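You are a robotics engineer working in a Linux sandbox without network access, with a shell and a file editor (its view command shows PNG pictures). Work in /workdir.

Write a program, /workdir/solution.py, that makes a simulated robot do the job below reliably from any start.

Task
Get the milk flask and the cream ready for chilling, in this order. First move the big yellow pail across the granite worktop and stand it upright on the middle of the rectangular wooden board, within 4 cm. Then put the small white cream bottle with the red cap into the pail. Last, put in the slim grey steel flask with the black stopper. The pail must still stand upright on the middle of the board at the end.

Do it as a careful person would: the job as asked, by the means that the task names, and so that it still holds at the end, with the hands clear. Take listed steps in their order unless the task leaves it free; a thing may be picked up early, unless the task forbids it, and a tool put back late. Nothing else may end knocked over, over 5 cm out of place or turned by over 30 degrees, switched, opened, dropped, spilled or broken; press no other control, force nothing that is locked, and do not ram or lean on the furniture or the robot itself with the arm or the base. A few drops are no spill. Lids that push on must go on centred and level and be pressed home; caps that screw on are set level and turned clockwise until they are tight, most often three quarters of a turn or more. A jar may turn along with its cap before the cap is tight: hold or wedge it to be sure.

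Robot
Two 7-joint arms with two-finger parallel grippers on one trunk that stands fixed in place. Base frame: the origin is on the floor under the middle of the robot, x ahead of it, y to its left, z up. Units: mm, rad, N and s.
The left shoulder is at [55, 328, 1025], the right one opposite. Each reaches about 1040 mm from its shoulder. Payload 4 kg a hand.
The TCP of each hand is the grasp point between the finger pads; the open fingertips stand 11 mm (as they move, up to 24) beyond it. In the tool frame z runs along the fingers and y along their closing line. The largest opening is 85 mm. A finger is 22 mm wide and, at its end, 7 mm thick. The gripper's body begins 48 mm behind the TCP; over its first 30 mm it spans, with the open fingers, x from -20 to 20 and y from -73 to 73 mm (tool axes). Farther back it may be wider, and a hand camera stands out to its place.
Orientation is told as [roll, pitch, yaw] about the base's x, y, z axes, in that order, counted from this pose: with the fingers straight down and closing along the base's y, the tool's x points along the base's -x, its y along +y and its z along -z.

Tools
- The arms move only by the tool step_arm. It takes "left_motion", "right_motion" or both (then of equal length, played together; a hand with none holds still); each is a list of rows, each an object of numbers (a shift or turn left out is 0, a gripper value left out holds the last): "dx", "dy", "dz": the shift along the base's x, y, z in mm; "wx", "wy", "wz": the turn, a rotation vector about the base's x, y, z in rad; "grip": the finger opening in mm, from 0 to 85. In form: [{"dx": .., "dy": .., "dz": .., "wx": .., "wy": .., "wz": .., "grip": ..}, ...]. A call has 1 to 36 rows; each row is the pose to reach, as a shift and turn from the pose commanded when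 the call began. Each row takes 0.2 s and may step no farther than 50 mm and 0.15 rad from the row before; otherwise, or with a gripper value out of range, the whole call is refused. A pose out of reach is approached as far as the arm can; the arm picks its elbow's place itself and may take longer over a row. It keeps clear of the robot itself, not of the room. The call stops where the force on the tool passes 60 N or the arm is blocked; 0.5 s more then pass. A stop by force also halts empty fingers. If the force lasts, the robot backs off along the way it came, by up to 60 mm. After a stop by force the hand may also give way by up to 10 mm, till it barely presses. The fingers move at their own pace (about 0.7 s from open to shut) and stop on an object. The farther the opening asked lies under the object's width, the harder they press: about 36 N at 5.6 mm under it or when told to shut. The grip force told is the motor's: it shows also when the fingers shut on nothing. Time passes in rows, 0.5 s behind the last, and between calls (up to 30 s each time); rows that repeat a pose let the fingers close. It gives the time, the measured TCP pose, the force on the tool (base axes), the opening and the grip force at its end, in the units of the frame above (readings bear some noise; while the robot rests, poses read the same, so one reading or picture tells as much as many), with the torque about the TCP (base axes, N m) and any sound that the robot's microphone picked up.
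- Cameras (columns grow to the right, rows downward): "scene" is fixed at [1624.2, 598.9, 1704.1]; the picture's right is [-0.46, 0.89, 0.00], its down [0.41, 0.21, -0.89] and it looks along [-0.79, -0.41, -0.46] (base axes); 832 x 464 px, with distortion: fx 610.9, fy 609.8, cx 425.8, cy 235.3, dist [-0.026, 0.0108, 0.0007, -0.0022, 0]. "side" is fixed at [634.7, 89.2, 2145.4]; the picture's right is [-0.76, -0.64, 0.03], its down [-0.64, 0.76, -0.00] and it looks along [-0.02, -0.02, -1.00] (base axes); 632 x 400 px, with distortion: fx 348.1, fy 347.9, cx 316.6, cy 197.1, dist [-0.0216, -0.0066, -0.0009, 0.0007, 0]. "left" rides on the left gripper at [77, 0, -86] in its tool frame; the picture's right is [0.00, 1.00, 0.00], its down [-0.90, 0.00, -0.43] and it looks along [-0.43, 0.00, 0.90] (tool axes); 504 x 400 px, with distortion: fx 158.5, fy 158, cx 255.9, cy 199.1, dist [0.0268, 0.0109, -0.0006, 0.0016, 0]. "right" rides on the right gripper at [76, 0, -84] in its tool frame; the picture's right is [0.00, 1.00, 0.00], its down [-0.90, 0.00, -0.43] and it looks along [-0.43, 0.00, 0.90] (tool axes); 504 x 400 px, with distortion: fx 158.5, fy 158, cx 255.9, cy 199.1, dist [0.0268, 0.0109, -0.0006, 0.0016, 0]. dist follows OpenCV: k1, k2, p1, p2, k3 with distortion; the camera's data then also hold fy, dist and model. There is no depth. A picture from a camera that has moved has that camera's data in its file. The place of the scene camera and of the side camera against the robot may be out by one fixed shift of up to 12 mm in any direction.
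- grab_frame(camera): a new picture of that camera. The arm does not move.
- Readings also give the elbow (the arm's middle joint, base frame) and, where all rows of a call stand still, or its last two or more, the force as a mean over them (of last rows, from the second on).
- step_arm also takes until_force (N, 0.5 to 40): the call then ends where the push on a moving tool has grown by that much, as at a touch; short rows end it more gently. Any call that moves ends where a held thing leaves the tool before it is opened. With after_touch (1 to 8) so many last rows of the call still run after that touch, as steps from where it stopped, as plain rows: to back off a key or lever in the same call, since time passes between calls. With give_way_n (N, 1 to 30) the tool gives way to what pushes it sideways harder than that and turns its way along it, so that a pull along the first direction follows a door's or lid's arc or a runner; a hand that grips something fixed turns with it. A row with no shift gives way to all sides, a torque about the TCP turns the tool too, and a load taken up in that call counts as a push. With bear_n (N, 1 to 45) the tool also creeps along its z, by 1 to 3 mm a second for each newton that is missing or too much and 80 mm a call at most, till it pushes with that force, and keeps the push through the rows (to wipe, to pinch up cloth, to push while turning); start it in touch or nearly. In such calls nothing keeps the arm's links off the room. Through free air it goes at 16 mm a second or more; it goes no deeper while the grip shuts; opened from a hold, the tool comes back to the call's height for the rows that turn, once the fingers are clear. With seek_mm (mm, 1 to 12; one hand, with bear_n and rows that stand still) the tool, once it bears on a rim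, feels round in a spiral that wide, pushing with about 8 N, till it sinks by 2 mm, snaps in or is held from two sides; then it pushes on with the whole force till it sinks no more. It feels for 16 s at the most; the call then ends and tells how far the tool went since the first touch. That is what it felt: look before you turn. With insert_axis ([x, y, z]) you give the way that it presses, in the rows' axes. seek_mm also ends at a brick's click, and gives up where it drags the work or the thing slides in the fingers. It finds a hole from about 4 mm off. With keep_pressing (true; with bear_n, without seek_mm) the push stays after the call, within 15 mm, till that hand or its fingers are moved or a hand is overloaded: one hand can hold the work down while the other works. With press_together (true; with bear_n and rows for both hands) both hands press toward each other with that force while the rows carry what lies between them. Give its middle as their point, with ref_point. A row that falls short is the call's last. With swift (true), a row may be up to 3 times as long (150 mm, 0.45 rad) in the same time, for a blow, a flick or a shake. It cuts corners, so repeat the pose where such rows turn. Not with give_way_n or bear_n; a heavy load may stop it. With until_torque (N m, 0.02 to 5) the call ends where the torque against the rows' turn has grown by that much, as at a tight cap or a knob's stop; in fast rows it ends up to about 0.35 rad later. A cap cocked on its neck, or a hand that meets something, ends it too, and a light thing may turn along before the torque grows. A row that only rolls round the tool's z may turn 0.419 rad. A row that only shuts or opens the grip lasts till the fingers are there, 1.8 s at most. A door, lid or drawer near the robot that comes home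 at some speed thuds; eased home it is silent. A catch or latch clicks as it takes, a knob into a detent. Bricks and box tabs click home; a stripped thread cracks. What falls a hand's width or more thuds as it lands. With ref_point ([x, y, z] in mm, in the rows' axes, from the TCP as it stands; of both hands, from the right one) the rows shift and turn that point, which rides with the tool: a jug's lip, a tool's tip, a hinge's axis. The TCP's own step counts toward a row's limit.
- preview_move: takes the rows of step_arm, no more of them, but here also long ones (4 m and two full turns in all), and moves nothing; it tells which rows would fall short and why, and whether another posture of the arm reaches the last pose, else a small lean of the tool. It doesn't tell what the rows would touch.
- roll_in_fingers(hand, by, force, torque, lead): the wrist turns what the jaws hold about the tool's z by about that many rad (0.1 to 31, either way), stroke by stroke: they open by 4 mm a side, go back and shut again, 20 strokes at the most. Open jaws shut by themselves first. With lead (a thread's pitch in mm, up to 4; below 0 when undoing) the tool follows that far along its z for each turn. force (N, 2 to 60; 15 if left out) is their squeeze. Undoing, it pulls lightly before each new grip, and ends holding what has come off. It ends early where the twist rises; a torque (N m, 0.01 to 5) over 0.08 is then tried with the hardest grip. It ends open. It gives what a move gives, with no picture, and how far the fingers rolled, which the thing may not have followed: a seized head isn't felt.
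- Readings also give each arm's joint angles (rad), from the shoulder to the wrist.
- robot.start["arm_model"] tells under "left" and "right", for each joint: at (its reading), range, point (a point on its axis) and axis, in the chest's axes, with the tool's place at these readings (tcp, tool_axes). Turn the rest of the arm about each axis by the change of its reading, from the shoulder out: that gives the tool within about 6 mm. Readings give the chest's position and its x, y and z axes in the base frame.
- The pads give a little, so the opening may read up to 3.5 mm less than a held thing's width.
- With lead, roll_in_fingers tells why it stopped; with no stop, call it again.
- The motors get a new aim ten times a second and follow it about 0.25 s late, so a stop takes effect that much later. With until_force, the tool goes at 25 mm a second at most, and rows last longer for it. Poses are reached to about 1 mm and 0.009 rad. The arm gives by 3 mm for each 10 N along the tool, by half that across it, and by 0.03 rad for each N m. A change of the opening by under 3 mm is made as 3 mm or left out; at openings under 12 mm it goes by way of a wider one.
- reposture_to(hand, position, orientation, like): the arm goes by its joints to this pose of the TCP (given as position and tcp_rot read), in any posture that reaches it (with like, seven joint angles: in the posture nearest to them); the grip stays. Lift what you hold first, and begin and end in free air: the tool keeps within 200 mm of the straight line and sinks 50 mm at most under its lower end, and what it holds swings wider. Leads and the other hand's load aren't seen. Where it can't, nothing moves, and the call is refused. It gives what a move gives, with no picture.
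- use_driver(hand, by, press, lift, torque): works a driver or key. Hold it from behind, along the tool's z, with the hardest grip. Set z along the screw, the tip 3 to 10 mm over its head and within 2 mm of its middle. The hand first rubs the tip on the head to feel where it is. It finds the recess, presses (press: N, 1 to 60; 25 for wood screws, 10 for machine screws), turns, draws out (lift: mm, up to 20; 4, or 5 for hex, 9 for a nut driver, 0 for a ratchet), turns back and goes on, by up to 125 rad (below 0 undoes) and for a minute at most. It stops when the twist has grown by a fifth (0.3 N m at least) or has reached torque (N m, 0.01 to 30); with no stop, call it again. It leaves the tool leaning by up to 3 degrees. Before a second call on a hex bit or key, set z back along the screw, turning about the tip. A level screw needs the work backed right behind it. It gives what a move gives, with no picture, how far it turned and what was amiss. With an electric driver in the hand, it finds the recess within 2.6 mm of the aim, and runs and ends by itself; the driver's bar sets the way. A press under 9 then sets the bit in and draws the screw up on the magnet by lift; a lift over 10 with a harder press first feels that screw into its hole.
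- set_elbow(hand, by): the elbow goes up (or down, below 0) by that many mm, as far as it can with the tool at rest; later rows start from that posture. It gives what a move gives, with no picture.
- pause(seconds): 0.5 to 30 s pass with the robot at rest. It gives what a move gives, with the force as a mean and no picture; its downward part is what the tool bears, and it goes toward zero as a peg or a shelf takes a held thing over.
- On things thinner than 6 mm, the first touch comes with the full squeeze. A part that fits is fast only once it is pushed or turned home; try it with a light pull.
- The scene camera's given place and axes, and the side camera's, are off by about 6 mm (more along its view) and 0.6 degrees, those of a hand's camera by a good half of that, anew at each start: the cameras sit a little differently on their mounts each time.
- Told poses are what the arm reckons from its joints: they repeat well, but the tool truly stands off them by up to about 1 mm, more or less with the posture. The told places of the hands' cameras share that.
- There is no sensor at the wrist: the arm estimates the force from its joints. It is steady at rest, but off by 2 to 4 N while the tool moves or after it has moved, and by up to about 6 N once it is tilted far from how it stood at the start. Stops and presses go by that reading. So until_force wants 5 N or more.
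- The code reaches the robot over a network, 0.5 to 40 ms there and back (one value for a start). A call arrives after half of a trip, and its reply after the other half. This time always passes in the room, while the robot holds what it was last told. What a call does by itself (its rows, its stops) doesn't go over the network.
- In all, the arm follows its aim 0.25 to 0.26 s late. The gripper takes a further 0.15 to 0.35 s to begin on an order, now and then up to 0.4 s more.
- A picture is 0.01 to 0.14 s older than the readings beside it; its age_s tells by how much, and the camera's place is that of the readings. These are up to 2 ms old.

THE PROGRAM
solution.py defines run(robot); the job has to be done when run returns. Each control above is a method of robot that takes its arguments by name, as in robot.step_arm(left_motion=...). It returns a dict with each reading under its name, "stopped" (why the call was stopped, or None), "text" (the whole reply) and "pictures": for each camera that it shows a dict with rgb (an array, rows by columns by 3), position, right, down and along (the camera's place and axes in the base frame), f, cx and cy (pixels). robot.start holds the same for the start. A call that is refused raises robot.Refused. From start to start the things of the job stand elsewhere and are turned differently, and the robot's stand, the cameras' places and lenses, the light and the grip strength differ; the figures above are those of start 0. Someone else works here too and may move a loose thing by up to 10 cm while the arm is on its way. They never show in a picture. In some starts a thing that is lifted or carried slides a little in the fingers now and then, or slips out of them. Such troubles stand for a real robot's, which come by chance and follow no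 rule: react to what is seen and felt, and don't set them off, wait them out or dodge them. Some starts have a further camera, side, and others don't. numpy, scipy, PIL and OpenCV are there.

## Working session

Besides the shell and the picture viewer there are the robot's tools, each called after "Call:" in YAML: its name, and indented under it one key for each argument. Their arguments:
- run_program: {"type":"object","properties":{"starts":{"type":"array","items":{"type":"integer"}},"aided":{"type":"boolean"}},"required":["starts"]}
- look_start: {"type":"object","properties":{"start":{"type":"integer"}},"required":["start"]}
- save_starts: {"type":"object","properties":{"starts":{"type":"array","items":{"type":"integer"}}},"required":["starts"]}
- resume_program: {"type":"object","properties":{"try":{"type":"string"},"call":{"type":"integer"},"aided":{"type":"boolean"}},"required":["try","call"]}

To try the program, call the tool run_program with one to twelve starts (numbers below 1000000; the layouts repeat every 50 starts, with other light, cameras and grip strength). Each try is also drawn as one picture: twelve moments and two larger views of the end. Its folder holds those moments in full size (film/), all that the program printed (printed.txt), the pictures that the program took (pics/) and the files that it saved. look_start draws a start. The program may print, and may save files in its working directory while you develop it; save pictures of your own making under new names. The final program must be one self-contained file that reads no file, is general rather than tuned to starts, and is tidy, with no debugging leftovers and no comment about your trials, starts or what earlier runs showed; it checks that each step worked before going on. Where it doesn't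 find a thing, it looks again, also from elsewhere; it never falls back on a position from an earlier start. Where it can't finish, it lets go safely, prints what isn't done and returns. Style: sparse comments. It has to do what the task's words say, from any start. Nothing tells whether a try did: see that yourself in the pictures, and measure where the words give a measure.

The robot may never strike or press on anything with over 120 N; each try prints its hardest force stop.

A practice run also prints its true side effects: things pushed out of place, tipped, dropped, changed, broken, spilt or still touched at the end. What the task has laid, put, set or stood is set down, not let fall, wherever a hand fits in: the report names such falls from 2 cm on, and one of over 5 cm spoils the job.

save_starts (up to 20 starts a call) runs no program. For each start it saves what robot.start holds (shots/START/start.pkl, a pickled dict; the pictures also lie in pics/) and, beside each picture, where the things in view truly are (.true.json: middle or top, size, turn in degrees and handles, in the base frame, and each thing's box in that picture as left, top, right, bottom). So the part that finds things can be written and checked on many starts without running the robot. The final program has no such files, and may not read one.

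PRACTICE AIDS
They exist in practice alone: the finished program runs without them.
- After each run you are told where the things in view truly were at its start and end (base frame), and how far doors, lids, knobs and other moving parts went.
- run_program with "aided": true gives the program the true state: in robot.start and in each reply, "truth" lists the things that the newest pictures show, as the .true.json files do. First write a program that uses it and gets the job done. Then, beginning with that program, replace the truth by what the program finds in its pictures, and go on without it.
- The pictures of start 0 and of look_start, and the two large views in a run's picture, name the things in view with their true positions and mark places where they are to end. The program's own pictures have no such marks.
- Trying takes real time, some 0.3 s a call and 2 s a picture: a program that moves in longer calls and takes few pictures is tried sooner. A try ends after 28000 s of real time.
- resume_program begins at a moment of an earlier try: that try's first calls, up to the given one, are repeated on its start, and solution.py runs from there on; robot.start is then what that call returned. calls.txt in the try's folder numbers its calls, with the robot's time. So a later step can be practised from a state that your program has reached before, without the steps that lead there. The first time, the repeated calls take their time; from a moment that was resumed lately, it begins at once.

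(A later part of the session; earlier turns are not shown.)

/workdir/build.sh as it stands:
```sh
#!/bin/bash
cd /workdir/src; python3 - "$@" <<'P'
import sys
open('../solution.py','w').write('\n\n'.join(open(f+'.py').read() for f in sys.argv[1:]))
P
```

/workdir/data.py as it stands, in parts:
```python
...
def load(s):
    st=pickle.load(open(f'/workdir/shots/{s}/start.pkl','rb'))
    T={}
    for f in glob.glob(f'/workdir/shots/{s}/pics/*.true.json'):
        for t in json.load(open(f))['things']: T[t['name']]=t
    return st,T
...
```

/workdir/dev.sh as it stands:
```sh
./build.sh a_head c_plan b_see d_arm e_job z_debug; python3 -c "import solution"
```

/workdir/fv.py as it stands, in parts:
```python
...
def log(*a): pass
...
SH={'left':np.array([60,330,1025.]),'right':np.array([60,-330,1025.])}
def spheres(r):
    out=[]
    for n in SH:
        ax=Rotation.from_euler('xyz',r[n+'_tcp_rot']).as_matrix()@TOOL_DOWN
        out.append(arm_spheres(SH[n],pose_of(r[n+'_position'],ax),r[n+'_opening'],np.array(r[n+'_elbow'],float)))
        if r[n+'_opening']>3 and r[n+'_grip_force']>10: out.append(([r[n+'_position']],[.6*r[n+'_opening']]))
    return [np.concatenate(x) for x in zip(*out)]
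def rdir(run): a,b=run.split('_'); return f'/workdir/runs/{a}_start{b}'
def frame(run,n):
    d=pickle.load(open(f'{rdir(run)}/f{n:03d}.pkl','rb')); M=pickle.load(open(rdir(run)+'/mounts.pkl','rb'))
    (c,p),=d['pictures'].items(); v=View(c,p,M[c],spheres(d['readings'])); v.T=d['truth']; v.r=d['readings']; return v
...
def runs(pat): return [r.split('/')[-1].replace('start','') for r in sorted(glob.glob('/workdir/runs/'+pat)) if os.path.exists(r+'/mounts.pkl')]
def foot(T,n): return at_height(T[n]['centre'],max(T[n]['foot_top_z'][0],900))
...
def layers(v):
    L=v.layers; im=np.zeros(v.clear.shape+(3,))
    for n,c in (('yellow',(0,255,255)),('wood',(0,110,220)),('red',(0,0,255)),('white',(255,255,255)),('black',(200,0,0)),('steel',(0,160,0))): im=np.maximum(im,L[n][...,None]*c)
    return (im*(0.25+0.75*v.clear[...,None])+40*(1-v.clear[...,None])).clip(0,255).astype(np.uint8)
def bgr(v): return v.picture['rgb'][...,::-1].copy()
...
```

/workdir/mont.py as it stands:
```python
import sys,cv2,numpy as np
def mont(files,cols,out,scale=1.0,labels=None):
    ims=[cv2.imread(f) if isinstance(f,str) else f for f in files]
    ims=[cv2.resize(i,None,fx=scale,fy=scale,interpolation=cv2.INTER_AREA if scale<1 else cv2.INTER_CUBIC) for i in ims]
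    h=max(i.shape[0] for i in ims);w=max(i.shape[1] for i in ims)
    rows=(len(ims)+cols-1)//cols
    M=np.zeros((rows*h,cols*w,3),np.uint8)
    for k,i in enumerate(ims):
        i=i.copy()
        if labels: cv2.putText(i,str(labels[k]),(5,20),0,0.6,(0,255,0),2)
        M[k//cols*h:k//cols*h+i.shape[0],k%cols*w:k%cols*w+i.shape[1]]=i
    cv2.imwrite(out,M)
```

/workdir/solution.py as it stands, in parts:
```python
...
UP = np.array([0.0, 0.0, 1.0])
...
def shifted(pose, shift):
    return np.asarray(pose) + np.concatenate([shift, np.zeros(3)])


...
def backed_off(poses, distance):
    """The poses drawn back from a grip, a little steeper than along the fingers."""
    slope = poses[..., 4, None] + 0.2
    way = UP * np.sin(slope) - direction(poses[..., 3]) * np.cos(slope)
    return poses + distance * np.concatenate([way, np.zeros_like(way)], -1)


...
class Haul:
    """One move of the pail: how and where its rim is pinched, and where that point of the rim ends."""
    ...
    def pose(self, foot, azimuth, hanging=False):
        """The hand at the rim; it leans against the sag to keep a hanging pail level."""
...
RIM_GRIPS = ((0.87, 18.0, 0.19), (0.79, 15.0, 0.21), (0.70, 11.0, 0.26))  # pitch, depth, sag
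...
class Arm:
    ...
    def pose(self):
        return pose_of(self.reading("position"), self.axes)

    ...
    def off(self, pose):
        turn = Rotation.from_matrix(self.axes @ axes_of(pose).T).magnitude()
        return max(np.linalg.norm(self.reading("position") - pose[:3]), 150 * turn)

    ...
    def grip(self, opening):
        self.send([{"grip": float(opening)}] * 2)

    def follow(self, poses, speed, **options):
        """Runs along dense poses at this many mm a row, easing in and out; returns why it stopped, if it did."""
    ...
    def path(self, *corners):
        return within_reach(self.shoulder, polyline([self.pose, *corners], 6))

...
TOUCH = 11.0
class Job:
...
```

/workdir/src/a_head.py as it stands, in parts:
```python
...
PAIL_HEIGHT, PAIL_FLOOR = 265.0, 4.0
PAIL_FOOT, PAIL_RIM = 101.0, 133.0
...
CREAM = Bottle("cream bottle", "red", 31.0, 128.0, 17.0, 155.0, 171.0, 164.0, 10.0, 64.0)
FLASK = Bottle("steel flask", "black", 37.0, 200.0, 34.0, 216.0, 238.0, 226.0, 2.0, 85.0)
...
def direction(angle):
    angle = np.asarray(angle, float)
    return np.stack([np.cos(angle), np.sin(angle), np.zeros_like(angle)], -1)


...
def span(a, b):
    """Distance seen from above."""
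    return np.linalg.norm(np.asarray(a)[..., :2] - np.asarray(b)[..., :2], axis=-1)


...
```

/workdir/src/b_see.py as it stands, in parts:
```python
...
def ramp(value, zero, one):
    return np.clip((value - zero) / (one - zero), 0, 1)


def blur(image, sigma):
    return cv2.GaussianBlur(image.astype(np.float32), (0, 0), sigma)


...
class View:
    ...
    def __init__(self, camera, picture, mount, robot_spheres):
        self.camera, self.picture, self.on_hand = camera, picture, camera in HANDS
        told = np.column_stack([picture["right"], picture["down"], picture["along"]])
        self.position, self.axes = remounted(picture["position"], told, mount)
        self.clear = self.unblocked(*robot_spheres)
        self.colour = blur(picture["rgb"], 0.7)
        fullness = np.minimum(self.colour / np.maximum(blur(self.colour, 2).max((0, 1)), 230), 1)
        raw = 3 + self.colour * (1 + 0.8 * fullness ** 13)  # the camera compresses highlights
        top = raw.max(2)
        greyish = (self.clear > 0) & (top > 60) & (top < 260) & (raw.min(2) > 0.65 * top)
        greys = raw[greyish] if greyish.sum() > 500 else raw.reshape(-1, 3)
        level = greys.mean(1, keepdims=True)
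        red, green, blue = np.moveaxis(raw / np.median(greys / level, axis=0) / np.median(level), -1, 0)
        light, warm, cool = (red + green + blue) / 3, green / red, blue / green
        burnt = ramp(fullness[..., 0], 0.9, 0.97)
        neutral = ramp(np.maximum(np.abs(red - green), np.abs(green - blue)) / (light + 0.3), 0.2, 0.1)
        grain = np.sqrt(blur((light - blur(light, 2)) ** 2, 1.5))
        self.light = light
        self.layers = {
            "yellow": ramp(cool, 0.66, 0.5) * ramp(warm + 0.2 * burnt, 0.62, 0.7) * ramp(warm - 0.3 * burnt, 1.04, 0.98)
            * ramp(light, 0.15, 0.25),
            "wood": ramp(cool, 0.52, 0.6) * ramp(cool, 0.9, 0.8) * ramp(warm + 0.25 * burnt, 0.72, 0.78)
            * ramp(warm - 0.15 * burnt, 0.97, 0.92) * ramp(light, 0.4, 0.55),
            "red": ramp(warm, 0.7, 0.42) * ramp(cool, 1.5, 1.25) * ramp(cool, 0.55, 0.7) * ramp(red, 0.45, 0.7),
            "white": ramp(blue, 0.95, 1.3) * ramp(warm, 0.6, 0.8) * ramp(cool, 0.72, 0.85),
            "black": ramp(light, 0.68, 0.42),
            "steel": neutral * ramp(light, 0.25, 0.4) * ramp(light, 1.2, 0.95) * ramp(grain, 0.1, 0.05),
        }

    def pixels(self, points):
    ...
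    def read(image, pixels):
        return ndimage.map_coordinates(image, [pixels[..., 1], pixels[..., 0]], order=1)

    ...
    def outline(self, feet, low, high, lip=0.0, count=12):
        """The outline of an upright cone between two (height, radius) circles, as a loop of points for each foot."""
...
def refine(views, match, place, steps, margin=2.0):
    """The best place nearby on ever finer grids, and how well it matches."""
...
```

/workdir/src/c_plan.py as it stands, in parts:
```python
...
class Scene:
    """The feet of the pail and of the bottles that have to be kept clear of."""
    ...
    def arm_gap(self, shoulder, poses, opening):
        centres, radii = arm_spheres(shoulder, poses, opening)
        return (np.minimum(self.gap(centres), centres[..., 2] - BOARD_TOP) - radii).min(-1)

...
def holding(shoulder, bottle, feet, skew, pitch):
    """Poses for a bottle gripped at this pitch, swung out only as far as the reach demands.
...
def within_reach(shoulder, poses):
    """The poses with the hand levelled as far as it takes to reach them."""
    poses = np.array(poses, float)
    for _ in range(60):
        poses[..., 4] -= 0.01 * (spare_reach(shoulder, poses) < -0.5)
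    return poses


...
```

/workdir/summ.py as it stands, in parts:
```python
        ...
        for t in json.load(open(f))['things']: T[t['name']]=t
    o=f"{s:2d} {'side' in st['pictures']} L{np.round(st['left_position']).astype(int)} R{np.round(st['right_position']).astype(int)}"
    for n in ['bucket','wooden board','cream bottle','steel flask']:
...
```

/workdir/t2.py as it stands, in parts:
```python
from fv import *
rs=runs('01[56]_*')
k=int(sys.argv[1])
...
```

```bash
cd /workdir && grep -E "SURVEY|haul|TROUBLE|track|cams|down|over" runs/016_start108/log.txt | head -60 | cut -c1-200; cat > t1.py <<'E'
from fv import *
run='016_108'
ims=[];lab=[]
for n in (17,18,19,26,32,39):
    v=frame(run,n)
    p=foot(v.T,'bucket')
    q=v.pixels(v.outline(p,(2, PAIL_FOOT), (PAIL_HEIGHT - 2, PAIL_RIM - 2), 6.5, 24))
    for im in (bgr(v),layers(v)):
        cv2.polylines(im,[q.astype(np.int32)],True,(255,0,255),1)
        ims.append(im); lab.append(f'{n} {v.camera}')
mont(ims,4,'v/a.png',.6,lab)
E
python3 t1.py
```

```text
cams ['scene', 'right', 'left', 'side']
SURVEY f16 t52 off 272 bucke [658. 329.] e[ 1. -1.] woode [820. 111.] e[ 1. -0.] cream [ 800. -248.] e[ 1. -1.] steel [ 828. -369.] e[-2. -1.]
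haul left 0.87 1 [ -98. -118.] [821.  111.4 916. ] spout err 1.0
    track f18 bucke [ 2. -3.] 0.48
    track f19 bucke [ 4. -6.] 0.26
TROUBLE the pail has moved 71.5
SURVEY f23 t79 off 271 bucke [658. 329.] e[ 1. -1.] woode [819. 110.] e[-0. -1.] cream [ 799. -248.] e[-0. -1.] steel [ 828. -370.] e[-2. -2.]
haul left 0.87 1 [ -98. -118.] [820.2 110.8 916. ] spout err 1.0
    track f25 bucke [ 2. -3.] 0.6
    track f26 bucke [ 5. -6.] 0.28
TROUBLE the pail has moved 97.6
SURVEY f30 t105 off 272 bucke [658. 329.] e[ 1. -1.] woode [819. 110.] e[ 0. -1.] cream [ 799. -248.] e[-0. -1.] steel [ 828. -369.] e[-2. -1.]
haul left 0.87 1 [ -95. -115.] [820. 111. 916.] spout err 4.0
    track f32 bucke [ 9. -6.] 0.28
TROUBLE the pail has moved 122.0
SURVEY f36 t131 off 271 bucke [658. 328.] e[ 1. -2.] woode [819. 110.] e[ 0. -1.] cream [ 798. -248.] e[-1. -1.] steel [ 828. -370.] e[-2. -2.]
haul left 0.87 1 [ -95. -115.] [820.1 111.1 916. ] spout err 4.0
    track f38 bucke [-2.  3.] 0.33
    track f39 bucke [ 4. -5.] 0.29
TROUBLE the pail has moved 150.3
SURVEY f43 t158 off 271 bucke [658. 329.] e[ 1. -1.] woode [819. 110.] e[-0. -1.] cream [ 799. -248.] e[-0. -1.] steel [ 828. -370.] e[-2. -2.]
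haul left 0.87 1 [ -98. -118.] [819.6 111.2 916. ] spout err 1.0
    track f45 bucke [ 1. -2.] 0.58
    track f46 bucke [ 5. -6.] 0.27
TROUBLE the pail has moved 176.9
SURVEY f50 t185 off 271 bucke [658. 329.] e[ 1. -1.] woode [819. 111.] e[-0. -0.] cream [ 799. -248.] e[-0. -1.] steel [ 828. -370.] e[-2. -2.]
haul left 0.87 1 [ -98. -118.] [819.7 111.8 916. ] spout err 1.0
    track f52 bucke [ 1. -1.] 0.39
    track f53 bucke [ 3. -5.] 0.39
    track f54 bucke [ 1. -5.] 0.49
    over [815.0, 113.0, 1093.0] tilt 1 958.0 op 10.1 F [ 0.2  0.2 -2.6]
  down [ 0.   0.3 -0.1]
TROUBLE the left hand did not get there (out of reach) 227.8
SURVEY f62 t236 off 4 bucke [817. 109.] e[-2. -1.] woode [819. 113.] e[-0.  2.] cream [ 799. -248.] e[-0. -1.] steel [ 828. -369.] e[-2. -1.]
    track f67 cream [-2. -1.] 0.98
    track f68 cream [-1. -1.] 0.98
    track f69 cream [-0. -1.] 0.97
    track f70 cream [-1. -1.] 0.95
  down None [0.2 0.1 5. ]
SURVEY f74 t283 off 5 bucke [817. 109.] e[-2. -1.] woode [819. 113.] e[0. 2.] cream [ 669. -206.] e[-1. -1.] steel [ 827. -369.] e[-3. -1.]
    track f75 cream [ 2. -0.] 0.98
    track f76 cream [0. 0.] 0.98
    track f77 cream [1. 0.] 0.98
    track f78 cream [ 1. -0.] 0.78
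    track f82 bucke [ 1. -3.] 0.69
    over [779.0, 92.0, 1295.0] tilt 9 1206.0 op 33.3 F [-0.4  1.2 -1.2]
  down None [-0.6 -0.4  6.2]
SURVEY f87 t338 off 5 bucke [817. 109.] e[-2. -1.] woode [819. 113.] e[-0.  2.] cream [845.  71.] e[-3.  2.] steel [ 829. -369.] e[-1. -1.]
    track f88 steel [-1. -1.] 0.78
    track f89 steel [-0. -2.] 0.72
    track f90 steel [ 1. -1.] 0.85
    track f91 steel [ 0. -2.] 0.93
    track f95 bucke [ 2. -2.] 0.56
    over [778.0, 123.0, 1329.0] tilt 16 1202.0 op 66.9 F [-0.8 -4.   2.2]
  down None [-1.1  0.8  4.7]
SURVEY f100 t397 off 4 bucke [817. 109.] e[-2. -1.] woode [819. 113.] e[0. 2.] cream [845.  71.] e[-3.  2.] steel [830. 158.] e[-0.  1.]
```

View /workdir/v/a.png

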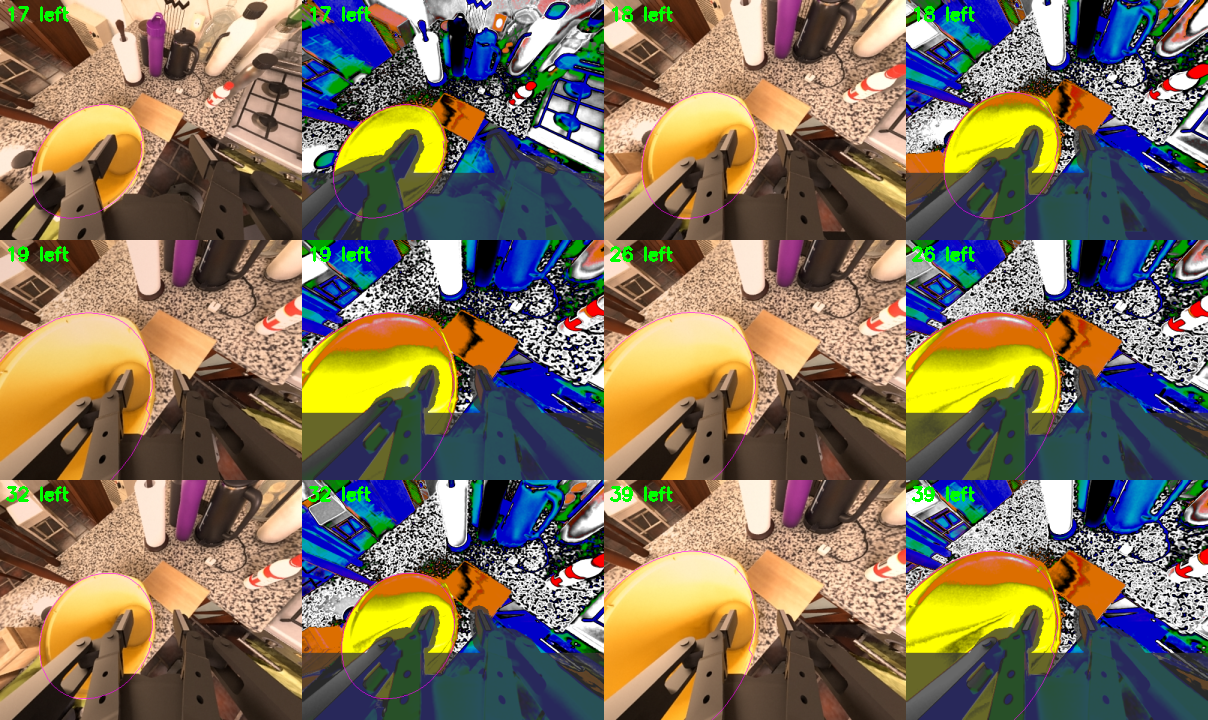

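```bash
cd /workdir && cat > t1.py <<'E'
from fv import *
v=frame('016_108',19)
rgb=v.picture['rgb']
def parts(v):
    colour=v.colour
    fullness = np.minimum(colour / np.maximum(blur(colour, 2).max((0, 1)), 230), 1)
    raw = 3 + colour * (1 + 0.8 * fullness ** 13)
    top = raw.max(2)
    greyish = (v.clear > 0) & (top > 60) & (top < 260) & (raw.min(2) > 0.65 * top)
    greys = raw[greyish]; level = greys.mean(1, keepdims=True)
    red, green, blue = np.moveaxis(raw / np.median(greys / level, axis=0) / np.median(level), -1, 0)
    print('bal',np.median(greys / level, axis=0),np.median(level),blur(colour, 2).max((0, 1)))
    return (red+green+blue)/3,green/red,blue/green,fullness[...,0]
L,w,c,f=parts(v)
for x,y in [(130,125),(130,135),(130,150),(130,170),(130,190),(130,210),(130,240),(60,150),(245,230),(270,150),(300,180),(330,180),(200,100),(350,130)]:
    print((x,y),rgb[y,x],'L%.2f w%.2f c%.2f f%.2f'%(L[y,x],w[y,x],c[y,x],f[y,x]))
ims=[bgr(v)]+[cv2.applyColorMap((ramp(a,lo,hi)*255).astype(np.uint8),cv2.COLORMAP_JET) for a,lo,hi in ((w,.6,1.2),(c,.3,1.1))]
mont(ims,3,'v/a.png',.8,['rgb','warm','cool'])
E
python3 t1.py; grep -h "track.*bucke" runs/01[56]*/log.txt | awk '{print $NF}' | sort -n | tr '\n' ' '; grep -n "" runs/016_start108/calls.txt | sed -n '100,135p' | cut -c1-220
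```

```text
bal [1.22 0.97 0.81] 144.36865 [254.94 234.6  216.54]
(130, 125) [247 214 144] L1.75 w0.89 c0.66 f0.96
(130, 135) [246 214 175] L1.85 w0.91 c0.80 f0.96
(130, 150) [246 215 167] L1.85 w0.91 c0.75 f0.97
(130, 170) [247 215 154] L1.81 w0.90 c0.69 f0.97
(130, 190) [247 214 123] L1.71 w0.87 c0.56 f0.97
(130, 210) [248 204 100] L1.58 w0.76 c0.52 f0.97
(130, 240) [230 152  34] L1.01 w0.69 c0.29 f0.90
(60, 150) [243 201 109] L1.54 w0.81 c0.60 f0.95
(245, 230) [196 127  36] L0.80 w0.80 c0.35 f0.77
(270, 150) [201 131  75] L0.94 w0.79 c0.69 f0.79
(300, 180) [245 174 111] L1.46 w0.62 c0.76 f0.96
(330, 180) [254 190 123] L1.71 w0.56 c0.74 f1.00
(200, 100) [185 150 122] L1.03 w1.00 c0.97 f0.70
(350, 130) [203 163 134] L1.22 w0.97 c0.98 f0.81
0.15 0.26 0.27 0.28 0.28 0.29 0.33 0.38 0.39 0.39 0.43 0.46 0.48 0.49 0.51 0.52 0.52 0.53 0.54 0.55 0.56 0.56 0.56 0.57 0.57 0.57 0.58 0.58 0.58 0.58 0.59 0.59 0.6 0.6 0.6 0.6 0.61 0.61 0.61 0.62 0.62 0.62 0.62 0.62 0.62 0.63 0.63 0.63 0.63 0.63 0.63 0.63 0.64 0.64 0.64 0.64 0.65 0.65 0.65 0.65 0.65 0.66 0.67 0.67 0.67 0.67 0.67 0.67 0.67 0.68 0.68 0.68 0.69 0.69 0.69 0.7 0.7 0.7 0.7 0.7 0.71 0.72 0.72 0.72 0.72 0.72 0.72 0.73 0.73 0.73 0.73 0.73 0.74 0.74 0.74 0.74 0.74 0.74 0.75 0.75 0.75 0.75 0.75 0.76 0.77 0.77 0.78 0.78 0.79 0.79 0.8 0.8 0.8 0.8 0.8 0.81 0.81 0.82 0.84 0.86 0.89 0.91 100:100 176.9 s step_arm
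101:101 177.0 s grab_frame
102:102 178.6 s pause
103:103 179.9 s step_arm
104:104 182.7 s step_arm
105:105 184.6 s step_arm
106:106 184.6 s grab_frame
107:107 184.7 s grab_frame
108:108 184.8 s grab_frame
109:109 184.9 s grab_frame
110:110 191.9 s step_arm
111:111 191.9 s grab_frame
112:112 194.2 s step_arm
113:113 198.9 s step_arm
114:114 201.1 s step_arm
115:115 201.1 s grab_frame
116:116 204.7 s step_arm
117:117 204.8 s grab_frame
118:118 207.6 s step_arm
119:119 207.6 s grab_frame
120:120 209.6 s step_arm
121:121 212.5 s step_arm
122:122 216.4 s step_arm
123:123 216.5 s grab_frame
124:124 216.6 s grab_frame
125:125 216.6 s grab_frame
126:126 216.7 s grab_frame
127:127 220.8 s step_arm
128:128 223.3 s step_arm
129:129 225.5 s step_arm
130:130 227.8 s step_arm
131:131 229.4 s pause
132:132 230.7 s step_arm
133:133 233.5 s step_arm
134:134 236.4 s step_arm
135:135 236.4 s grab_frame
```

View /workdir/v/a.png

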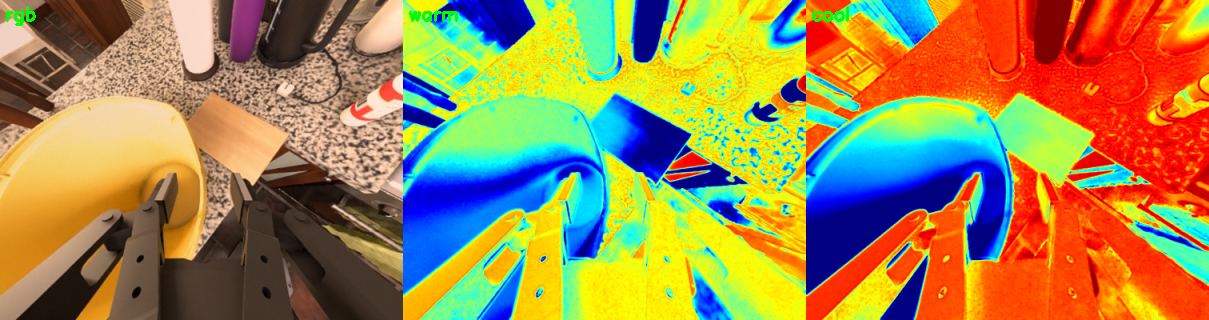

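```bash
cd /workdir && python3 - <<'E'
import re
s=open('src/b_see.py').read()
s=s.replace('''        burnt = ramp(fullness[..., 0], 0.9, 0.97)
''','''        burnt = ramp(fullness[..., 0], 0.9, 0.97)
        glare = burnt * ramp(fullness[..., 1], 0.83, 0.9)
''')
s=s.replace('''            "yellow": ramp(cool, 0.66, 0.5) * ramp(warm + 0.2 * burnt, 0.62, 0.7) * ramp(warm - 0.3 * burnt, 1.04, 0.98)
            * ramp(light, 0.15, 0.25),''','''            "yellow": ramp(cool - 0.25 * glare, 0.66, 0.5) * ramp(warm + 0.2 * burnt, 0.62, 0.7)
            * ramp(warm - 0.3 * burnt, 1.04, 0.98) * ramp(light, 0.15, 0.25),''')
open('src/b_see.py','w').write(s)
E
cat > t3.py <<'E'
from fv import *
for run in runs('01[56]_*'):
    out=[]
    for m in list(re.finditer(r'track f(\d+) bucke.*\] (\S+)',open(rdir(run)+'/log.txt').read()))[:13]:
        v=frame(run,int(m[1]))
        if not v.on_hand or v.r[v.camera+'_opening']>56 or v.r[v.camera+'_opening']<45: continue
        p=foot(v.T,'bucket'); s,me=refine([v],pail_match,p,(6,6,0))
        out.append(f'{m[2]}>{me:.2f}/{span(s,p):.0f}')
    print(run,*out)
for n in (54,58,59):
    r=frame('016_108',n).r; print(r['left_position'],r['left_tcp_rot'],r['left_joint angles'],r['left_elbow'],r['right_position'],r['right_elbow'])
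E
python3 t3.py; grep -h "track.*steel" runs/01[56]*/log.txt | awk '{print $NF}' | sort -n | head -12| tr '\n' ' '; grep -h "track.*cream" runs/01[56]*/log.txt | awk '{print $NF}' | sort -n | head | tr '\n' ' '; python3 -c "
import pickle;s=pickle.load(open('shots/8/start.pkl','rb'));print(s['arm_model']['left']['range'])"
```

```text
015_100 0.64>0.65/4 0.62>0.63/5 0.51>0.52/7
015_113 0.67>0.67/2 0.59>0.57/3 0.57>0.59/2
015_135 0.68>0.69/4 0.15>0.78/3 0.72>0.74/6 0.63>0.62/5 0.58>0.61/6 0.81>0.75/5 0.8>0.76/6 0.8>0.77/6 0.8>0.75/7 0.82>0.76/5 0.81>0.76/5 0.8>0.77/6
015_148 0.79>0.77/3 0.7>0.71/1 0.71>0.72/4
016_101 0.66>0.63/5 0.63>0.65/6 0.67>0.66/6 0.62>0.59/1
016_103 0.91>0.87/5 0.89>0.81/6 0.7>0.70/5
016_105 0.78>0.79/1 0.67>0.66/1 0.61>0.61/2 0.73>0.72/2 0.61>0.63/2 0.54>0.59/5 0.74>0.72/2 0.63>0.62/2 0.63>0.65/5 0.75>0.73/3 0.62>0.59/2 0.58>0.62/4
016_106 0.67>0.70/4 0.7>0.71/4 0.6>0.61/4
016_107 0.63>0.65/1 0.64>0.65/4 0.52>0.53/5
016_108 0.48>0.64/3 0.26>0.62/6 0.6>0.64/6 0.28>0.67/6 0.28>0.65/2 0.33>0.63/6 0.29>0.61/6 0.58>0.64/5 0.27>0.63/5 0.39>0.67/3 0.39>0.65/6 0.49>0.65/7
016_110 0.65>0.73/2 0.38>0.43/4 0.46>0.63/4
016_121 0.67>0.67/4 0.62>0.62/3 0.59>0.59/4
016_135 0.7>0.69/4 0.68>0.66/6 0.67>0.67/6 0.8>0.74/6 0.69>0.64/6 0.68>0.66/6
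016_147 0.52>0.62/4 0.43>0.39/3 0.55>0.62/7
[635.3, 194.9, 1147.3] [-0.141, 0.691, 2.906] [0.176, 0.218, -0.201, 1.525, 0.384, 0.761, -0.363] [149.9, 320.2, 1436.0] [479.8, -334.7, 1330.1] [-40.7, -370.0, 1431.1]
[753.1, -3.9, 1207.0] [-0.386, 0.661, 2.407] [0.469, 0.707, -0.281, 0.602, 0.539, 1.18, -0.054] [305.0, 212.2, 1345.8] [479.9, -334.7, 1330.0] [-40.7, -370.0, 1431.1]
[479.6, 338.6, 1330.1] [0.009, 0.82, -3.112] [-0.094, -0.243, -0.038, 1.463, -0.038, 1.103, 0.028] [-41.9, 326.0, 1433.2] [479.8, -335.1, 1330.3] [-40.7, -370.0, 1431.1]
0.69 0.72 0.73 0.73 0.75 0.75 0.75 0.75 0.76 0.76 0.76 0.76 0.76 0.76 0.78 0.79 0.8 0.81 0.81 0.81 0.87 0.87 [[-3.05433, 3.05433], [-2.19911, 2.19911], [-3.05433, 3.05433], [0.03491, 2.53073], [-3.05433, 3.05433], [-2.04204, 2.04204], [-3.05433, 3.05433]]
```

```bash
cd /workdir && ./dev.sh && cat >> solution.py <<'E'

def run(robot):
    j = Job(robot); arm = j.arms[0]
    print(robot.start['text'][:900])
    haul = Haul(arm, *RIM_GRIPS[0], 1)
    down = haul.pose(np.array([819.7,111.8,916]), np.radians(-118))
    print(down, arm.pose)
    clear = shifted(down, 25 * UP)
    p = arm.path(clear, backed_off(clear, 70))
    print(arm.follow(p, 15), p[-1].tolist(), arm.pose.tolist(), arm.off(p[-1]))
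    print(j.readings['text'][:1200])
E
```

```text
(no output)
```

Call:
resume_program:
  try: "016_start108"
  call: 129
  aided: true

```text
start 108: the program ran to its end; ended at 228 s after 1 calls; force stops 0; side effects: none; picture: runs/017_start108/film.png
truly, at the start (base frame, mm): bucket middle [657.0, 330.0, 1032.0], turned -139.0 degrees; wooden board middle [819.0, 111.0, 908.0], turned -136.0 degrees; cream bottle middle [799.0, -247.0, 984.0], turned 23.0 degrees; pail top [657.0, 330.0, 904.0], turned -139.0 degrees; steel flask middle [830.0, -368.0, 1017.0], turned -157.0 degrees; bucket handle middle [571.0, 430.0, 1138.0], turned to 93.0 degrees (shut 93.0, open -93.0); lid middle [799.0, -247.0, 1063.0], turned 23.0 degrees; steel flask stopper middle [830.0, -368.0, 1127.0], turned -157.0 degrees; oven timer knob middle [517.0, -314.0, 792.0], turned to 0.0 degrees (shut 0.0, open 240.0); oven temperature knob middle [416.0, -401.0, 792.0], turned to 0.0 degrees (shut 0.0, open 255.0); black scarf middle [260.0, 638.0, 946.0], its own corners [[261.0, 820.0, 903.0], [136.0, 660.0, 846.0], [262.0, 516.0, 851.0], [428.0, 609.0, 906.0]], 46% lying open; oven function knob middle [312.0, -492.0, 792.0], turned to 0.0 degrees (shut 0.0, open 120.0)
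truly, at the end (base frame, mm): bucket middle [819.0, 110.0, 1048.0], turned -159.0 degrees; wooden board middle [819.0, 111.0, 908.0], turned -136.0 degrees; cream bottle middle [799.0, -247.0, 984.0], turned 23.0 degrees; pail top [819.0, 110.0, 920.0], turned -159.0 degrees; steel flask middle [830.0, -368.0, 1017.0], turned -157.0 degrees; bucket handle middle [771.0, 234.0, 1154.0], turned to 93.0 degrees (shut 93.0, open -93.0); lid middle [799.0, -247.0, 1063.0], turned 23.0 degrees; steel flask stopper middle [830.0, -368.0, 1127.0], turned -157.0 degrees; kettle plug middle [942.0, -98.0, 921.0], turned -49.0 degrees; drinking bottle cap middle [1154.0, 4.0, 1178.0], turned -139.0 degrees; kettle switch middle [1040.0, -68.0, 938.0], turned to 0.0 degrees (shut 0.0, open 14.0); kettle lid middle [1121.0, -143.0, 1115.0], turned to -0.0 degrees (shut 0.0, open 82.0)
truly, parts that move: bucket handle turns from 93 (shut) to -93 (open) degrees: 93 at the start, 93 to 93 on the way, 93 at the end; oven timer knob turns from 0 (shut) to 240 (open) degrees: 0 at the start, 0 to 0 on the way, 0 at the end; oven temperature knob turns from 0 (shut) to 255 (open) degrees: 0 at the start, 0 to 0 on the way, 0 at the end; oven function knob turns from 0 (shut) to 120 (open) degrees: 0 at the start, 0 to 0 on the way, 0 at the end; kettle switch turns from 0 (shut) to 14 (open) degrees: 0 at the start, 0 to 0 on the way, 0 at the end; kettle lid turns from 0 (shut) to 82 (open) degrees: -0 at the start, -0 to -0 on the way, -0 at the end
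t: 225.5
left_position: [752.7, -3.9, 1163.5]
left_tcp_rot: [-0.164, 0.7, 2.548]
left_contact_force: [-1.6, 0.6, 0.8]
left_mean force: [-1.01, 0.43, 0.64]
left_ft_torque: [-0.05, -0.14, -0.18]
left_opening: 44.0
left_grip_force: 0.2
left_joint angles: [0.353, 0.677, -0.346, 0.787, 0.414, 1.014, -0.108]
left_elbow: [307.8, 245.1, 1353.9]
left hand out of reach, approached as far as the arm can: row 1 (row 1: the arm can't take that pose from this posture; short by 0.0 mm and 0.052 rad)
right_position: [480.1, -334.8, 1330.2]
right_tcp_rot: [-0.002, 0.827, 3.128]
right_contact_force: [-2.2, -0.5, 2.7]
right_mean force: [-2.16, -0.51, 2.64]
right_ft_torque: [0.08, -0.03, 0.14]
right_opening: 85.1
right_grip_force: 0.2
right_joint angles: [0.33, -0.264, 0.209, 1.478, 0.155, 1.098, -0.127]
right_elbow: [-41.0, -370.2, 1431.2]
left joints allow a turn about the tool's z of: [3.316, -3.316]
che
[ 753.3   -4.6 1163.    -0.4    0.9    0.2] [ 752.7   -3.9 1163.5   -0.3    0.9    0.2]
None [721.3871510482165, 7.333971547212397, 1249.162714235833, -0.3592962826152634, 0.8628661139888221, 0.1696338404186495] [723.1, 7.1, 1237.2, -0.35558882104634687, 0.8637599391561548, 0.17539715935181097] 12.086981678844792
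t: 227.9
left_position: [723.1, 7.1, 1237.2]
left_tcp_rot: [-0.148, 0.694, 2.557]
left_contact_force: [0.5, 1.0, -0.1]
left_ft_torque: [0.02, -0.02, -0.33]
left_opening: 44.0
left_grip_force: 0.0
left_joint angles: [0.37, 0.63, -0.356, 0.623, 0.38, 1.22, -0.058]
left_elbow: [291.9, 246.0, 1365.8]
right_position: [480.1, -334.9, 1330.1]
right_tcp_rot: [-0.002, 0.827, 3.128]
right_contact_force: [-2.2, -0.3, 2.6]
right_ft_torque: [0.07, -0.03, 0.12]
right_opening: 85.1
right_grip_force: 0.0
right_joint angles: [0.33, -0.264, 0.209, 1.478, 0.155, 1.098, -0.127]
right_elbow: [-41.0, -370.2, 1431.2]
left joints allow a turn about the tool's z of: [3.142, -3.142]
chest position: [-0.0, -0.0, 1024.7]
chest axes: [[1.0, 0.0, 0.0], [0.0, 1.0, 0.0], [0.0, 0.0, 1.0]]
```

```bash
cd /workdir && grep -B4 -A3 "227.8" runs/016_start108/log.txt | cut -c1-200; grep -h -B1 "^  down \[" runs/016*/log.txt | grep -v over | grep -v '^--' | cut -c1-90| head -30;  ./dev.sh && cat >> solution.py <<'E'

def run(robot):
    j = Job(robot); arm = j.arms[0]
    np.set_printoptions(precision=3)
    def show(p): print('>>', p, arm.pose, [l for l in j.readings['text'].split('\n') if l.startswith('left hand') or 'left_contact' in l or 'left_joint' in l or 'stop' in l or 'left_ft' in l])
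    haul = Haul(arm, *RIM_GRIPS[0], 1); goal=np.array([819.7,111.8,916]); az=np.radians(-118)
    down = haul.pose(goal, az)
    show(down)
    p = arm.path(haul.pose(goal + 16 * UP, az, True), shifted(down, 8 * UP)); arm.follow(p, 8); show(p[-1])
    p = arm.path(shifted(down, -9 * UP)); arm.follow(p, 3, until_force=TOUCH); show(p[-1])
    arm.grip(44); show(down)
E
```

```text
    track f54 bucke [ 1. -5.] 0.49
  board vote 1.3
    over [815.0, 113.0, 1093.0] tilt 1 958.0 op 10.1 F [ 0.2  0.2 -2.6]
  down [ 0.   0.3 -0.1]
TROUBLE the left hand did not get there (out of reach) 227.8
  pail vote 2.41
  board vote 1.55
   cream bottle vote 2.1
    stopped: stopped in row 9 (left hand): the force on the tool changed by as much as was
  down [-0.2  0.7  0.3]
    stopped: stopped in row 9 (left hand): the force on the tool changed by as much as was
  down [ 0.2  0.7 -0.1]
  down [ 0.2  0.  -0.5]
  down [-0.6 -0.5  3.2]
    stopped: stopped in row 9 (left hand): the force on the tool changed by as much as was
  down [-0.  -0.7  2.6]
  down [-0.7 -1.2  2.3]
    stopped: stopped in row 10 (left hand): the force on the tool changed by as much as wa
  down [ 0.4 -1.1  3.3]
  down [-0.9 -0.7  0.9]
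  down [-0.9 -1.1  2.9]
  down [-0.7  1.1  2.8]
    stopped: stopped in row 9 (left hand): the force on the tool changed by as much as was
  down [-0.6 -1.1  3.7]
    stopped: stopped in row 9 (left hand): the force on the tool changed by as much as was
  down [-1.3  1.5  3.2]
  down [-0.6  0.4  0.8]
    stopped: stopped in row 9 (left hand): the force on the tool changed by as much as was
  down [ 0.  -1.5  3.7]
  down [-1.1  0.  -0.5]
    stopped: stopped in row 10 (left hand): the force on the tool changed by as much as wa
  down [0.3 1.4 0.1]
  down [ 0.   0.3 -0.1]
    stopped: stopped in row 9 (left hand): the force on the tool changed by as much as was
  down [-0.6  0.4 -1.6]
    stopped: stopped in row 8 (left hand): the force on the tool changed by as much as was
  down [-0.5 -0.2  3. ]
    stopped: stopped in row 9 (left hand): the force on the tool changed by as much as was
```

Call:
resume_program:
  try: "016_start108"
  call: 126
  aided: true

```text
start 108: the program ran to its end; ended at 224 s after 3 calls; force stops 0; side effects: none; picture: runs/018_start108/film.png
truly, at the start (base frame, mm): bucket middle [657.0, 330.0, 1032.0], turned -139.0 degrees; wooden board middle [819.0, 111.0, 908.0], turned -136.0 degrees; cream bottle middle [799.0, -247.0, 984.0], turned 23.0 degrees; pail top [657.0, 330.0, 904.0], turned -139.0 degrees; steel flask middle [830.0, -368.0, 1017.0], turned -157.0 degrees; bucket handle middle [571.0, 430.0, 1138.0], turned to 93.0 degrees (shut 93.0, open -93.0); lid middle [799.0, -247.0, 1063.0], turned 23.0 degrees; steel flask stopper middle [830.0, -368.0, 1127.0], turned -157.0 degrees; oven timer knob middle [517.0, -314.0, 792.0], turned to 0.0 degrees (shut 0.0, open 240.0); oven temperature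 knob middle [416.0, -401.0, 792.0], turned to 0.0 degrees (shut 0.0, open 255.0); black scarf middle [260.0, 638.0, 946.0], its own corners [[261.0, 820.0, 903.0], [136.0, 660.0, 846.0], [262.0, 516.0, 851.0], [428.0, 609.0, 906.0]], 46% lying open; oven function knob middle [312.0, -492.0, 792.0], turned to 0.0 degrees (shut 0.0, open 120.0)
truly, at the end (base frame, mm): bucket middle [819.0, 110.0, 1048.0], turned -159.0 degrees; wooden board middle [819.0, 111.0, 908.0], turned -136.0 degrees; cream bottle middle [799.0, -247.0, 984.0], turned 23.0 degrees; pail top [819.0, 110.0, 920.0], turned -159.0 degrees; steel flask middle [830.0, -368.0, 1017.0], turned -157.0 degrees; bucket handle middle [771.0, 234.0, 1154.0], turned to 93.0 degrees (shut 93.0, open -93.0); lid middle [799.0, -247.0, 1063.0], turned 23.0 degrees; kettle plug middle [942.0, -98.0, 921.0], turned -49.0 degrees; kettle switch middle [1040.0, -68.0, 938.0], turned to 0.0 degrees (shut 0.0, open 14.0); steel flask stopper middle [830.0, -368.0, 1127.0], turned -157.0 degrees; kettle lid middle [1121.0, -143.0, 1115.0], turned to -0.0 degrees (shut 0.0, open 82.0); drinking bottle cap middle [1154.0, 4.0, 1178.0], turned -139.0 degrees; kettle cord middle [963.0, -229.0, 904.0]; kettle middle [1094.0, -151.0, 1014.0], turned -161.0 degrees; drinking bottle middle [1154.0, 4.0, 1035.0], turned -139.0 degrees
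truly, parts that move: bucket handle turns from 93 (shut) to -93 (open) degrees: 93 at the start, 93 to 93 on the way, 93 at the end; oven timer knob turns from 0 (shut) to 240 (open) degrees: 0 at the start, 0 to 0 on the way, 0 at the end; oven temperature knob turns from 0 (shut) to 255 (open) degrees: 0 at the start, 0 to 0 on the way, 0 at the end; oven function knob turns from 0 (shut) to 120 (open) degrees: 0 at the start, 0 to 0 on the way, 0 at the end; kettle switch turns from 0 (shut) to 14 (open) degrees: 0 at the start, 0 to 0 on the way, 0 at the end; kettle lid turns from 0 (shut) to 82 (open) degrees: -0 at the start, -0 to -0 on the way, -0 at the end
>> [ 753.259   -4.637 1163.      -0.359    0.863    0.17 ] [ 753.      -4.4   1207.1     -0.149    0.82     0.452] []
>> [ 753.259   -4.637 1171.      -0.359    0.863    0.17 ] [ 752.6     -4.6   1172.7     -0.319    0.863    0.221] ['left_contact_force: [-1.3, -0.2, 4.4]', 'left_ft_torque: [0.39, -0.07, -0.21]', 'left_joint angles: [0.372, 0.689, -0.342, 0.728, 0.426, 1.068, -0.096]']
>> [ 753.259   -4.637 1154.      -0.359    0.863    0.17 ] [ 752.9     -3.9   1162.9     -0.355    0.853    0.172] ['left_contact_force: [-0.7, -1.4, 12.3]', 'left_ft_torque: [0.61, 0.16, 0.19]', 'left_joint angles: [0.344, 0.675, -0.353, 0.796, 0.407, 1.002, -0.112]']
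>> [ 753.259   -4.637 1163.      -0.359    0.863    0.17 ] [ 753.3     -4.    1163.1     -0.336    0.853    0.203] ['left_contact_force: [1.2, 0.7, 1.4]', 'left_ft_torque: [0.21, 0.19, -0.31]', 'left_joint angles: [0.356, 0.677, -0.342, 0.791, 0.419, 1.009, -0.108]', "left hand out of reach, approached as far as the arm can: row 1 (row 1: the arm can't take that pose from this posture; short by 0.0 mm and 0.052 rad)"]
```

```bash
cd /workdir; for r in 135 147; do grep -E "SURVEY|haul|TROUBLE|carry|down|over" runs/016_start$r/log.txt | cut -c1-200; done
```

```text
SURVEY f16 t55 off 306 bucke [712. 329.] e[-1. -3.] woode [972. 168.] e[-4.  2.] cream [ 873. -377.] e[-2.  2.] steel [ 941. -289.] e[-3. -0.]
haul left 0.7 1 [ -95. -125.] [947.5 171.8 916. ] spout err 1.0
    over [950.0, 172.0, 1094.0] tilt 2 954.0 op 10.8 F [-2.4  0.9 -3.7]
  down [-1.7 -1.4  0.5]
SURVEY f28 t102 off 28 bucke [946. 166.] e[-3. -2.] woode [974. 164.] e[-2. -2.] cream [ 874. -378.] e[-1.  1.] steel [ 941. -289.] e[-3. -0.]
carry cream bottle right pitch 41 skews 0 0 [ 749.1 -214.4  900. ] merit -26 RELAY
  down None [ 0.1 -0.2  4.9]
SURVEY f40 t153 off 27 bucke [946. 167.] e[-3. -1.] woode [973. 164.] e[-3. -2.] cream [ 749. -217.] e[-2. -2.] steel [ 941. -290.] e[-3. -1.]
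carry cream bottle left pitch 37 skews 0 -6 [960.9 140.7 962. ] merit -24 STOW
    over [935.0, 150.0, 1294.0] tilt 17 1202.0 op 33.1 F [-2.5  1.  -3.2]
  down None [0.1 0.1 0.5]
SURVEY f53 t208 off 37 bucke [938. 167.] e[-3. -2.] woode [975. 164.] e[-1. -2.] cream [948. 141.] e[-4. -0.] steel [ 941. -291.] e[-3. -2.]
carry steel flask right pitch 41 skews 0 0 [ 873.2 -148.4  900. ] merit -8 RELAY
  down None [-1.3 -0.7  5.7]
SURVEY f66 t267 off 37 bucke [938. 167.] e[-3. -2.] woode [975. 164.] e[-1. -2.] cream [948. 141.] e[-4. -0.] steel [ 872. -150.] e[-1. -2.]
carry steel flask left pitch 27 skews 0 12 [975.  207.9 926. ] merit -5 STOW
    over [943.0, 207.0, 1329.0] tilt 17 1201.0 op 67.1 F [-2.5  0.3 -2.4]
  down None [ 0.8 -0.2 -0.6]
SURVEY f83 t340 off 46 bucke [929. 169.] e[-3. -2.] woode [974. 165.] e[-2. -1.] cream [939. 144.] e[-4.  1.] steel [965. 209.] e[-4. -1.]
haul left 0.7 1 [-125. -125.] [948.1 170.  916. ] spout err 3.0
    over [941.0, 152.0, 1065.0] tilt 11 900.0 op 14.4 F [-0.9  0.5 -8.9]
TROUBLE the left hand did not get there (out of reach) 371.0
SURVEY f96 t394 off 37 bucke [937. 165.] e[-4. -2.] woode [974. 164.] e[-2. -2.] cream [946. 139.] e[-4. -0.] steel [978. 202.] e[-4. -1.]
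SURVEY f16 t59 off 282 bucke [733. 268.] e[ 2. -0.] woode [929.  65.] e[5. 1.] cream [ 957. -106.] e[ 4. -0.] steel [ 880. -482.] e[ 1. -2.]
carry cream bottle right pitch 39 skews 0 0 [ 730.5 -270.5  900. ] merit -17 RELAY
  down None [-0.2  0.2  4.7]
SURVEY f28 t114 off 281 bucke [732. 268.] e[1. 0.] woode [927.  65.] e[3. 1.] cream [ 731. -271.] e[ 1. -1.] steel [ 882. -482.] e[ 3. -2.]
haul left 0.87 1 [ -98. -138.] [902.1  73.  916. ] spout err 3.0
    over [900.0, 72.0, 1090.0] tilt 3 949.0 op 10.1 F [-2.2  0.3 -3.9]
  down [ 0.   0.1 -0.4]
SURVEY f40 t160 off 25 bucke [902.  71.] e[-0. -0.] woode [926.  64.] e[ 2. -0.] cream [ 731. -271.] e[ 1. -1.] steel [ 882. -482.] e[ 3. -2.]
carry cream bottle left pitch 37 skews 0 0 [946.4  50.7 946. ] merit -8 STOW
    over [870.0, 75.0, 1297.0] tilt 12 1209.0 op 33.1 F [-1.4 -0.8 -2.7]
  down None [0.6 1.2 1.2]
SURVEY f53 t220 off 25 bucke [902.  71.] e[-0.  0.] woode [926.  64.] e[ 2. -0.] cream [940.  55.] e[-3.  3.] steel [ 881. -482.] e[ 2. -2.]
carry steel flask right pitch 41 skews 0 0 [851.5  48.9 938. ] merit -3 STOW
    over [815.0, 33.0, 1328.0] tilt 19 1202.0 op 67.7 F [ 2.7 -1.3 -6.5]
  down None [-0.1  0.5  0.4]
SURVEY f70 t294 off 25 bucke [902.  71.] e[-0.  0.] woode [925.  64.] e[ 1. -0.] cream [941.  57.] e[-2.  5.] steel [851.  51.] e[ 1. -0.]
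```

```bash
cd /workdir && cat > t4.py <<'E'
from fv import *
np.set_printoptions(precision=0)
for name,sh,b,pail,goal,pitch,skew in (('135c','left',CREAM,[946,167,916],[960.9,140.7,962],37,-6),('135f','left',FLASK,[938,167,916],[975,207.9,926],27,12),
   ('147c','left',CREAM,[902,71,916],[946.4,50.7,946],37,0),('147f','right',FLASK,[902,71,916],[851.5,48.9,938],41,0)):
    sh=SH[sh]; sc=Scene(np.array(pail,float),{}); goal=np.array(goal,float)
    ps,_=holding(sh,b,goal+UP*np.arange(0,150,10)[:,None],np.radians(skew),np.radians(pitch))
    print(name,'descent',sc.arm_gap(sh,ps,2*b.cap_radius))
    for extra in (0.2,0.4,0.6,0.8):
        p=ps[0]; s=p[4]+extra
        w=within_reach(sh,[shifted(p,d*(UP*np.sin(s)-direction(p[3])*np.cos(s))) for d in np.arange(0,150,10)])
        print('   back',extra,sc.arm_gap(sh,w,min(2*b.cap_radius+18,85)),np.degrees(w[-1,4]-p[4]).round())
E
python3 t4.py
```

```text
135c descent [ 8.  7.  6.  7. 10. 15. 22. 28. 34. 40. 47. 55. 55. 55. 55.]
   back 0.2 [ 8.  2. -3. -7. -3. -3.  1.  8. 16. 25. 35. 42. 47. 52. 54.] 0.0
   back 0.4 [ 8.  4.  0. -1.  3.  6. 11. 17. 25. 34. 42. 51. 55. 55. 55.] 0.0
   back 0.6 [ 8.  6.  3.  3.  7. 13. 18. 23. 30. 37. 45. 53. 55. 55. 55.] -5.0
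   back 0.8 [ 8.  7.  7.  7. 10. 16. 23. 29. 35. 42. 48. 55. 55. 55. 55.] -11.0
135f descent [10. 18. 22. 25. 29. 35. 41. 46. 52. 55. 55. 55. 55. 55. 55.]
   back 0.2 [10. 11.  8.  1. -3. -1.  1.  3.  9. 15. 23. 32. 41. 46. 49.] 0.0
   back 0.4 [10. 13. 11.  6.  5.  8. 12. 15. 21. 28. 35. 43. 52. 55. 55.] 0.0
   back 0.6 [10. 15. 14. 12. 13. 16. 22. 27. 33. 40. 47. 55. 55. 55. 55.] 0.0
   back 0.8 [10. 16. 17. 17. 20. 24. 31. 38. 45. 52. 55. 55. 55. 55. 55.] -1.0
147c descent [12. 17. 23. 29. 31. 31. 32. 35. 38. 43. 49. 55. 55. 55. 55.]
   back 0.2 [12. 14. 16. 18. 12.  7.  4.  5.  7. 10. 15. 22. 30. 39. 48.] 0.0
   back 0.4 [12. 15. 20. 23. 19. 16. 16. 18. 23. 26. 31. 37. 45. 52. 55.] 0.0
   back 0.6 [12. 16. 22. 27. 26. 25. 25. 28. 32. 38. 43. 48. 55. 55. 55.] -5.0
   back 0.8 [12. 17. 23. 29. 32. 32. 33. 36. 40. 44. 50. 55. 55. 55. 55.] -10.0
147f descent [ 9. 16. 23. 29. 36. 43. 51. 55. 55. 55. 55. 55. 55. 55. 55.]
   back 0.2 [ 9. 11. 14. 19. 25. 27. 29. 31. 36. 42. 48. 55. 55. 55. 55.] 0.0
   back 0.4 [ 9. 12. 17. 23. 30. 36. 40. 43. 49. 55. 55. 55. 55. 55. 55.] -3.0
   back 0.6 [ 9. 14. 19. 26. 34. 42. 49. 55. 55. 55. 55. 55. 55. 55. 55.] -9.0
   back 0.8 [ 9. 15. 21. 28. 37. 44. 53. 55. 55. 55. 55. 55. 55. 55. 55.] -14.0
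```

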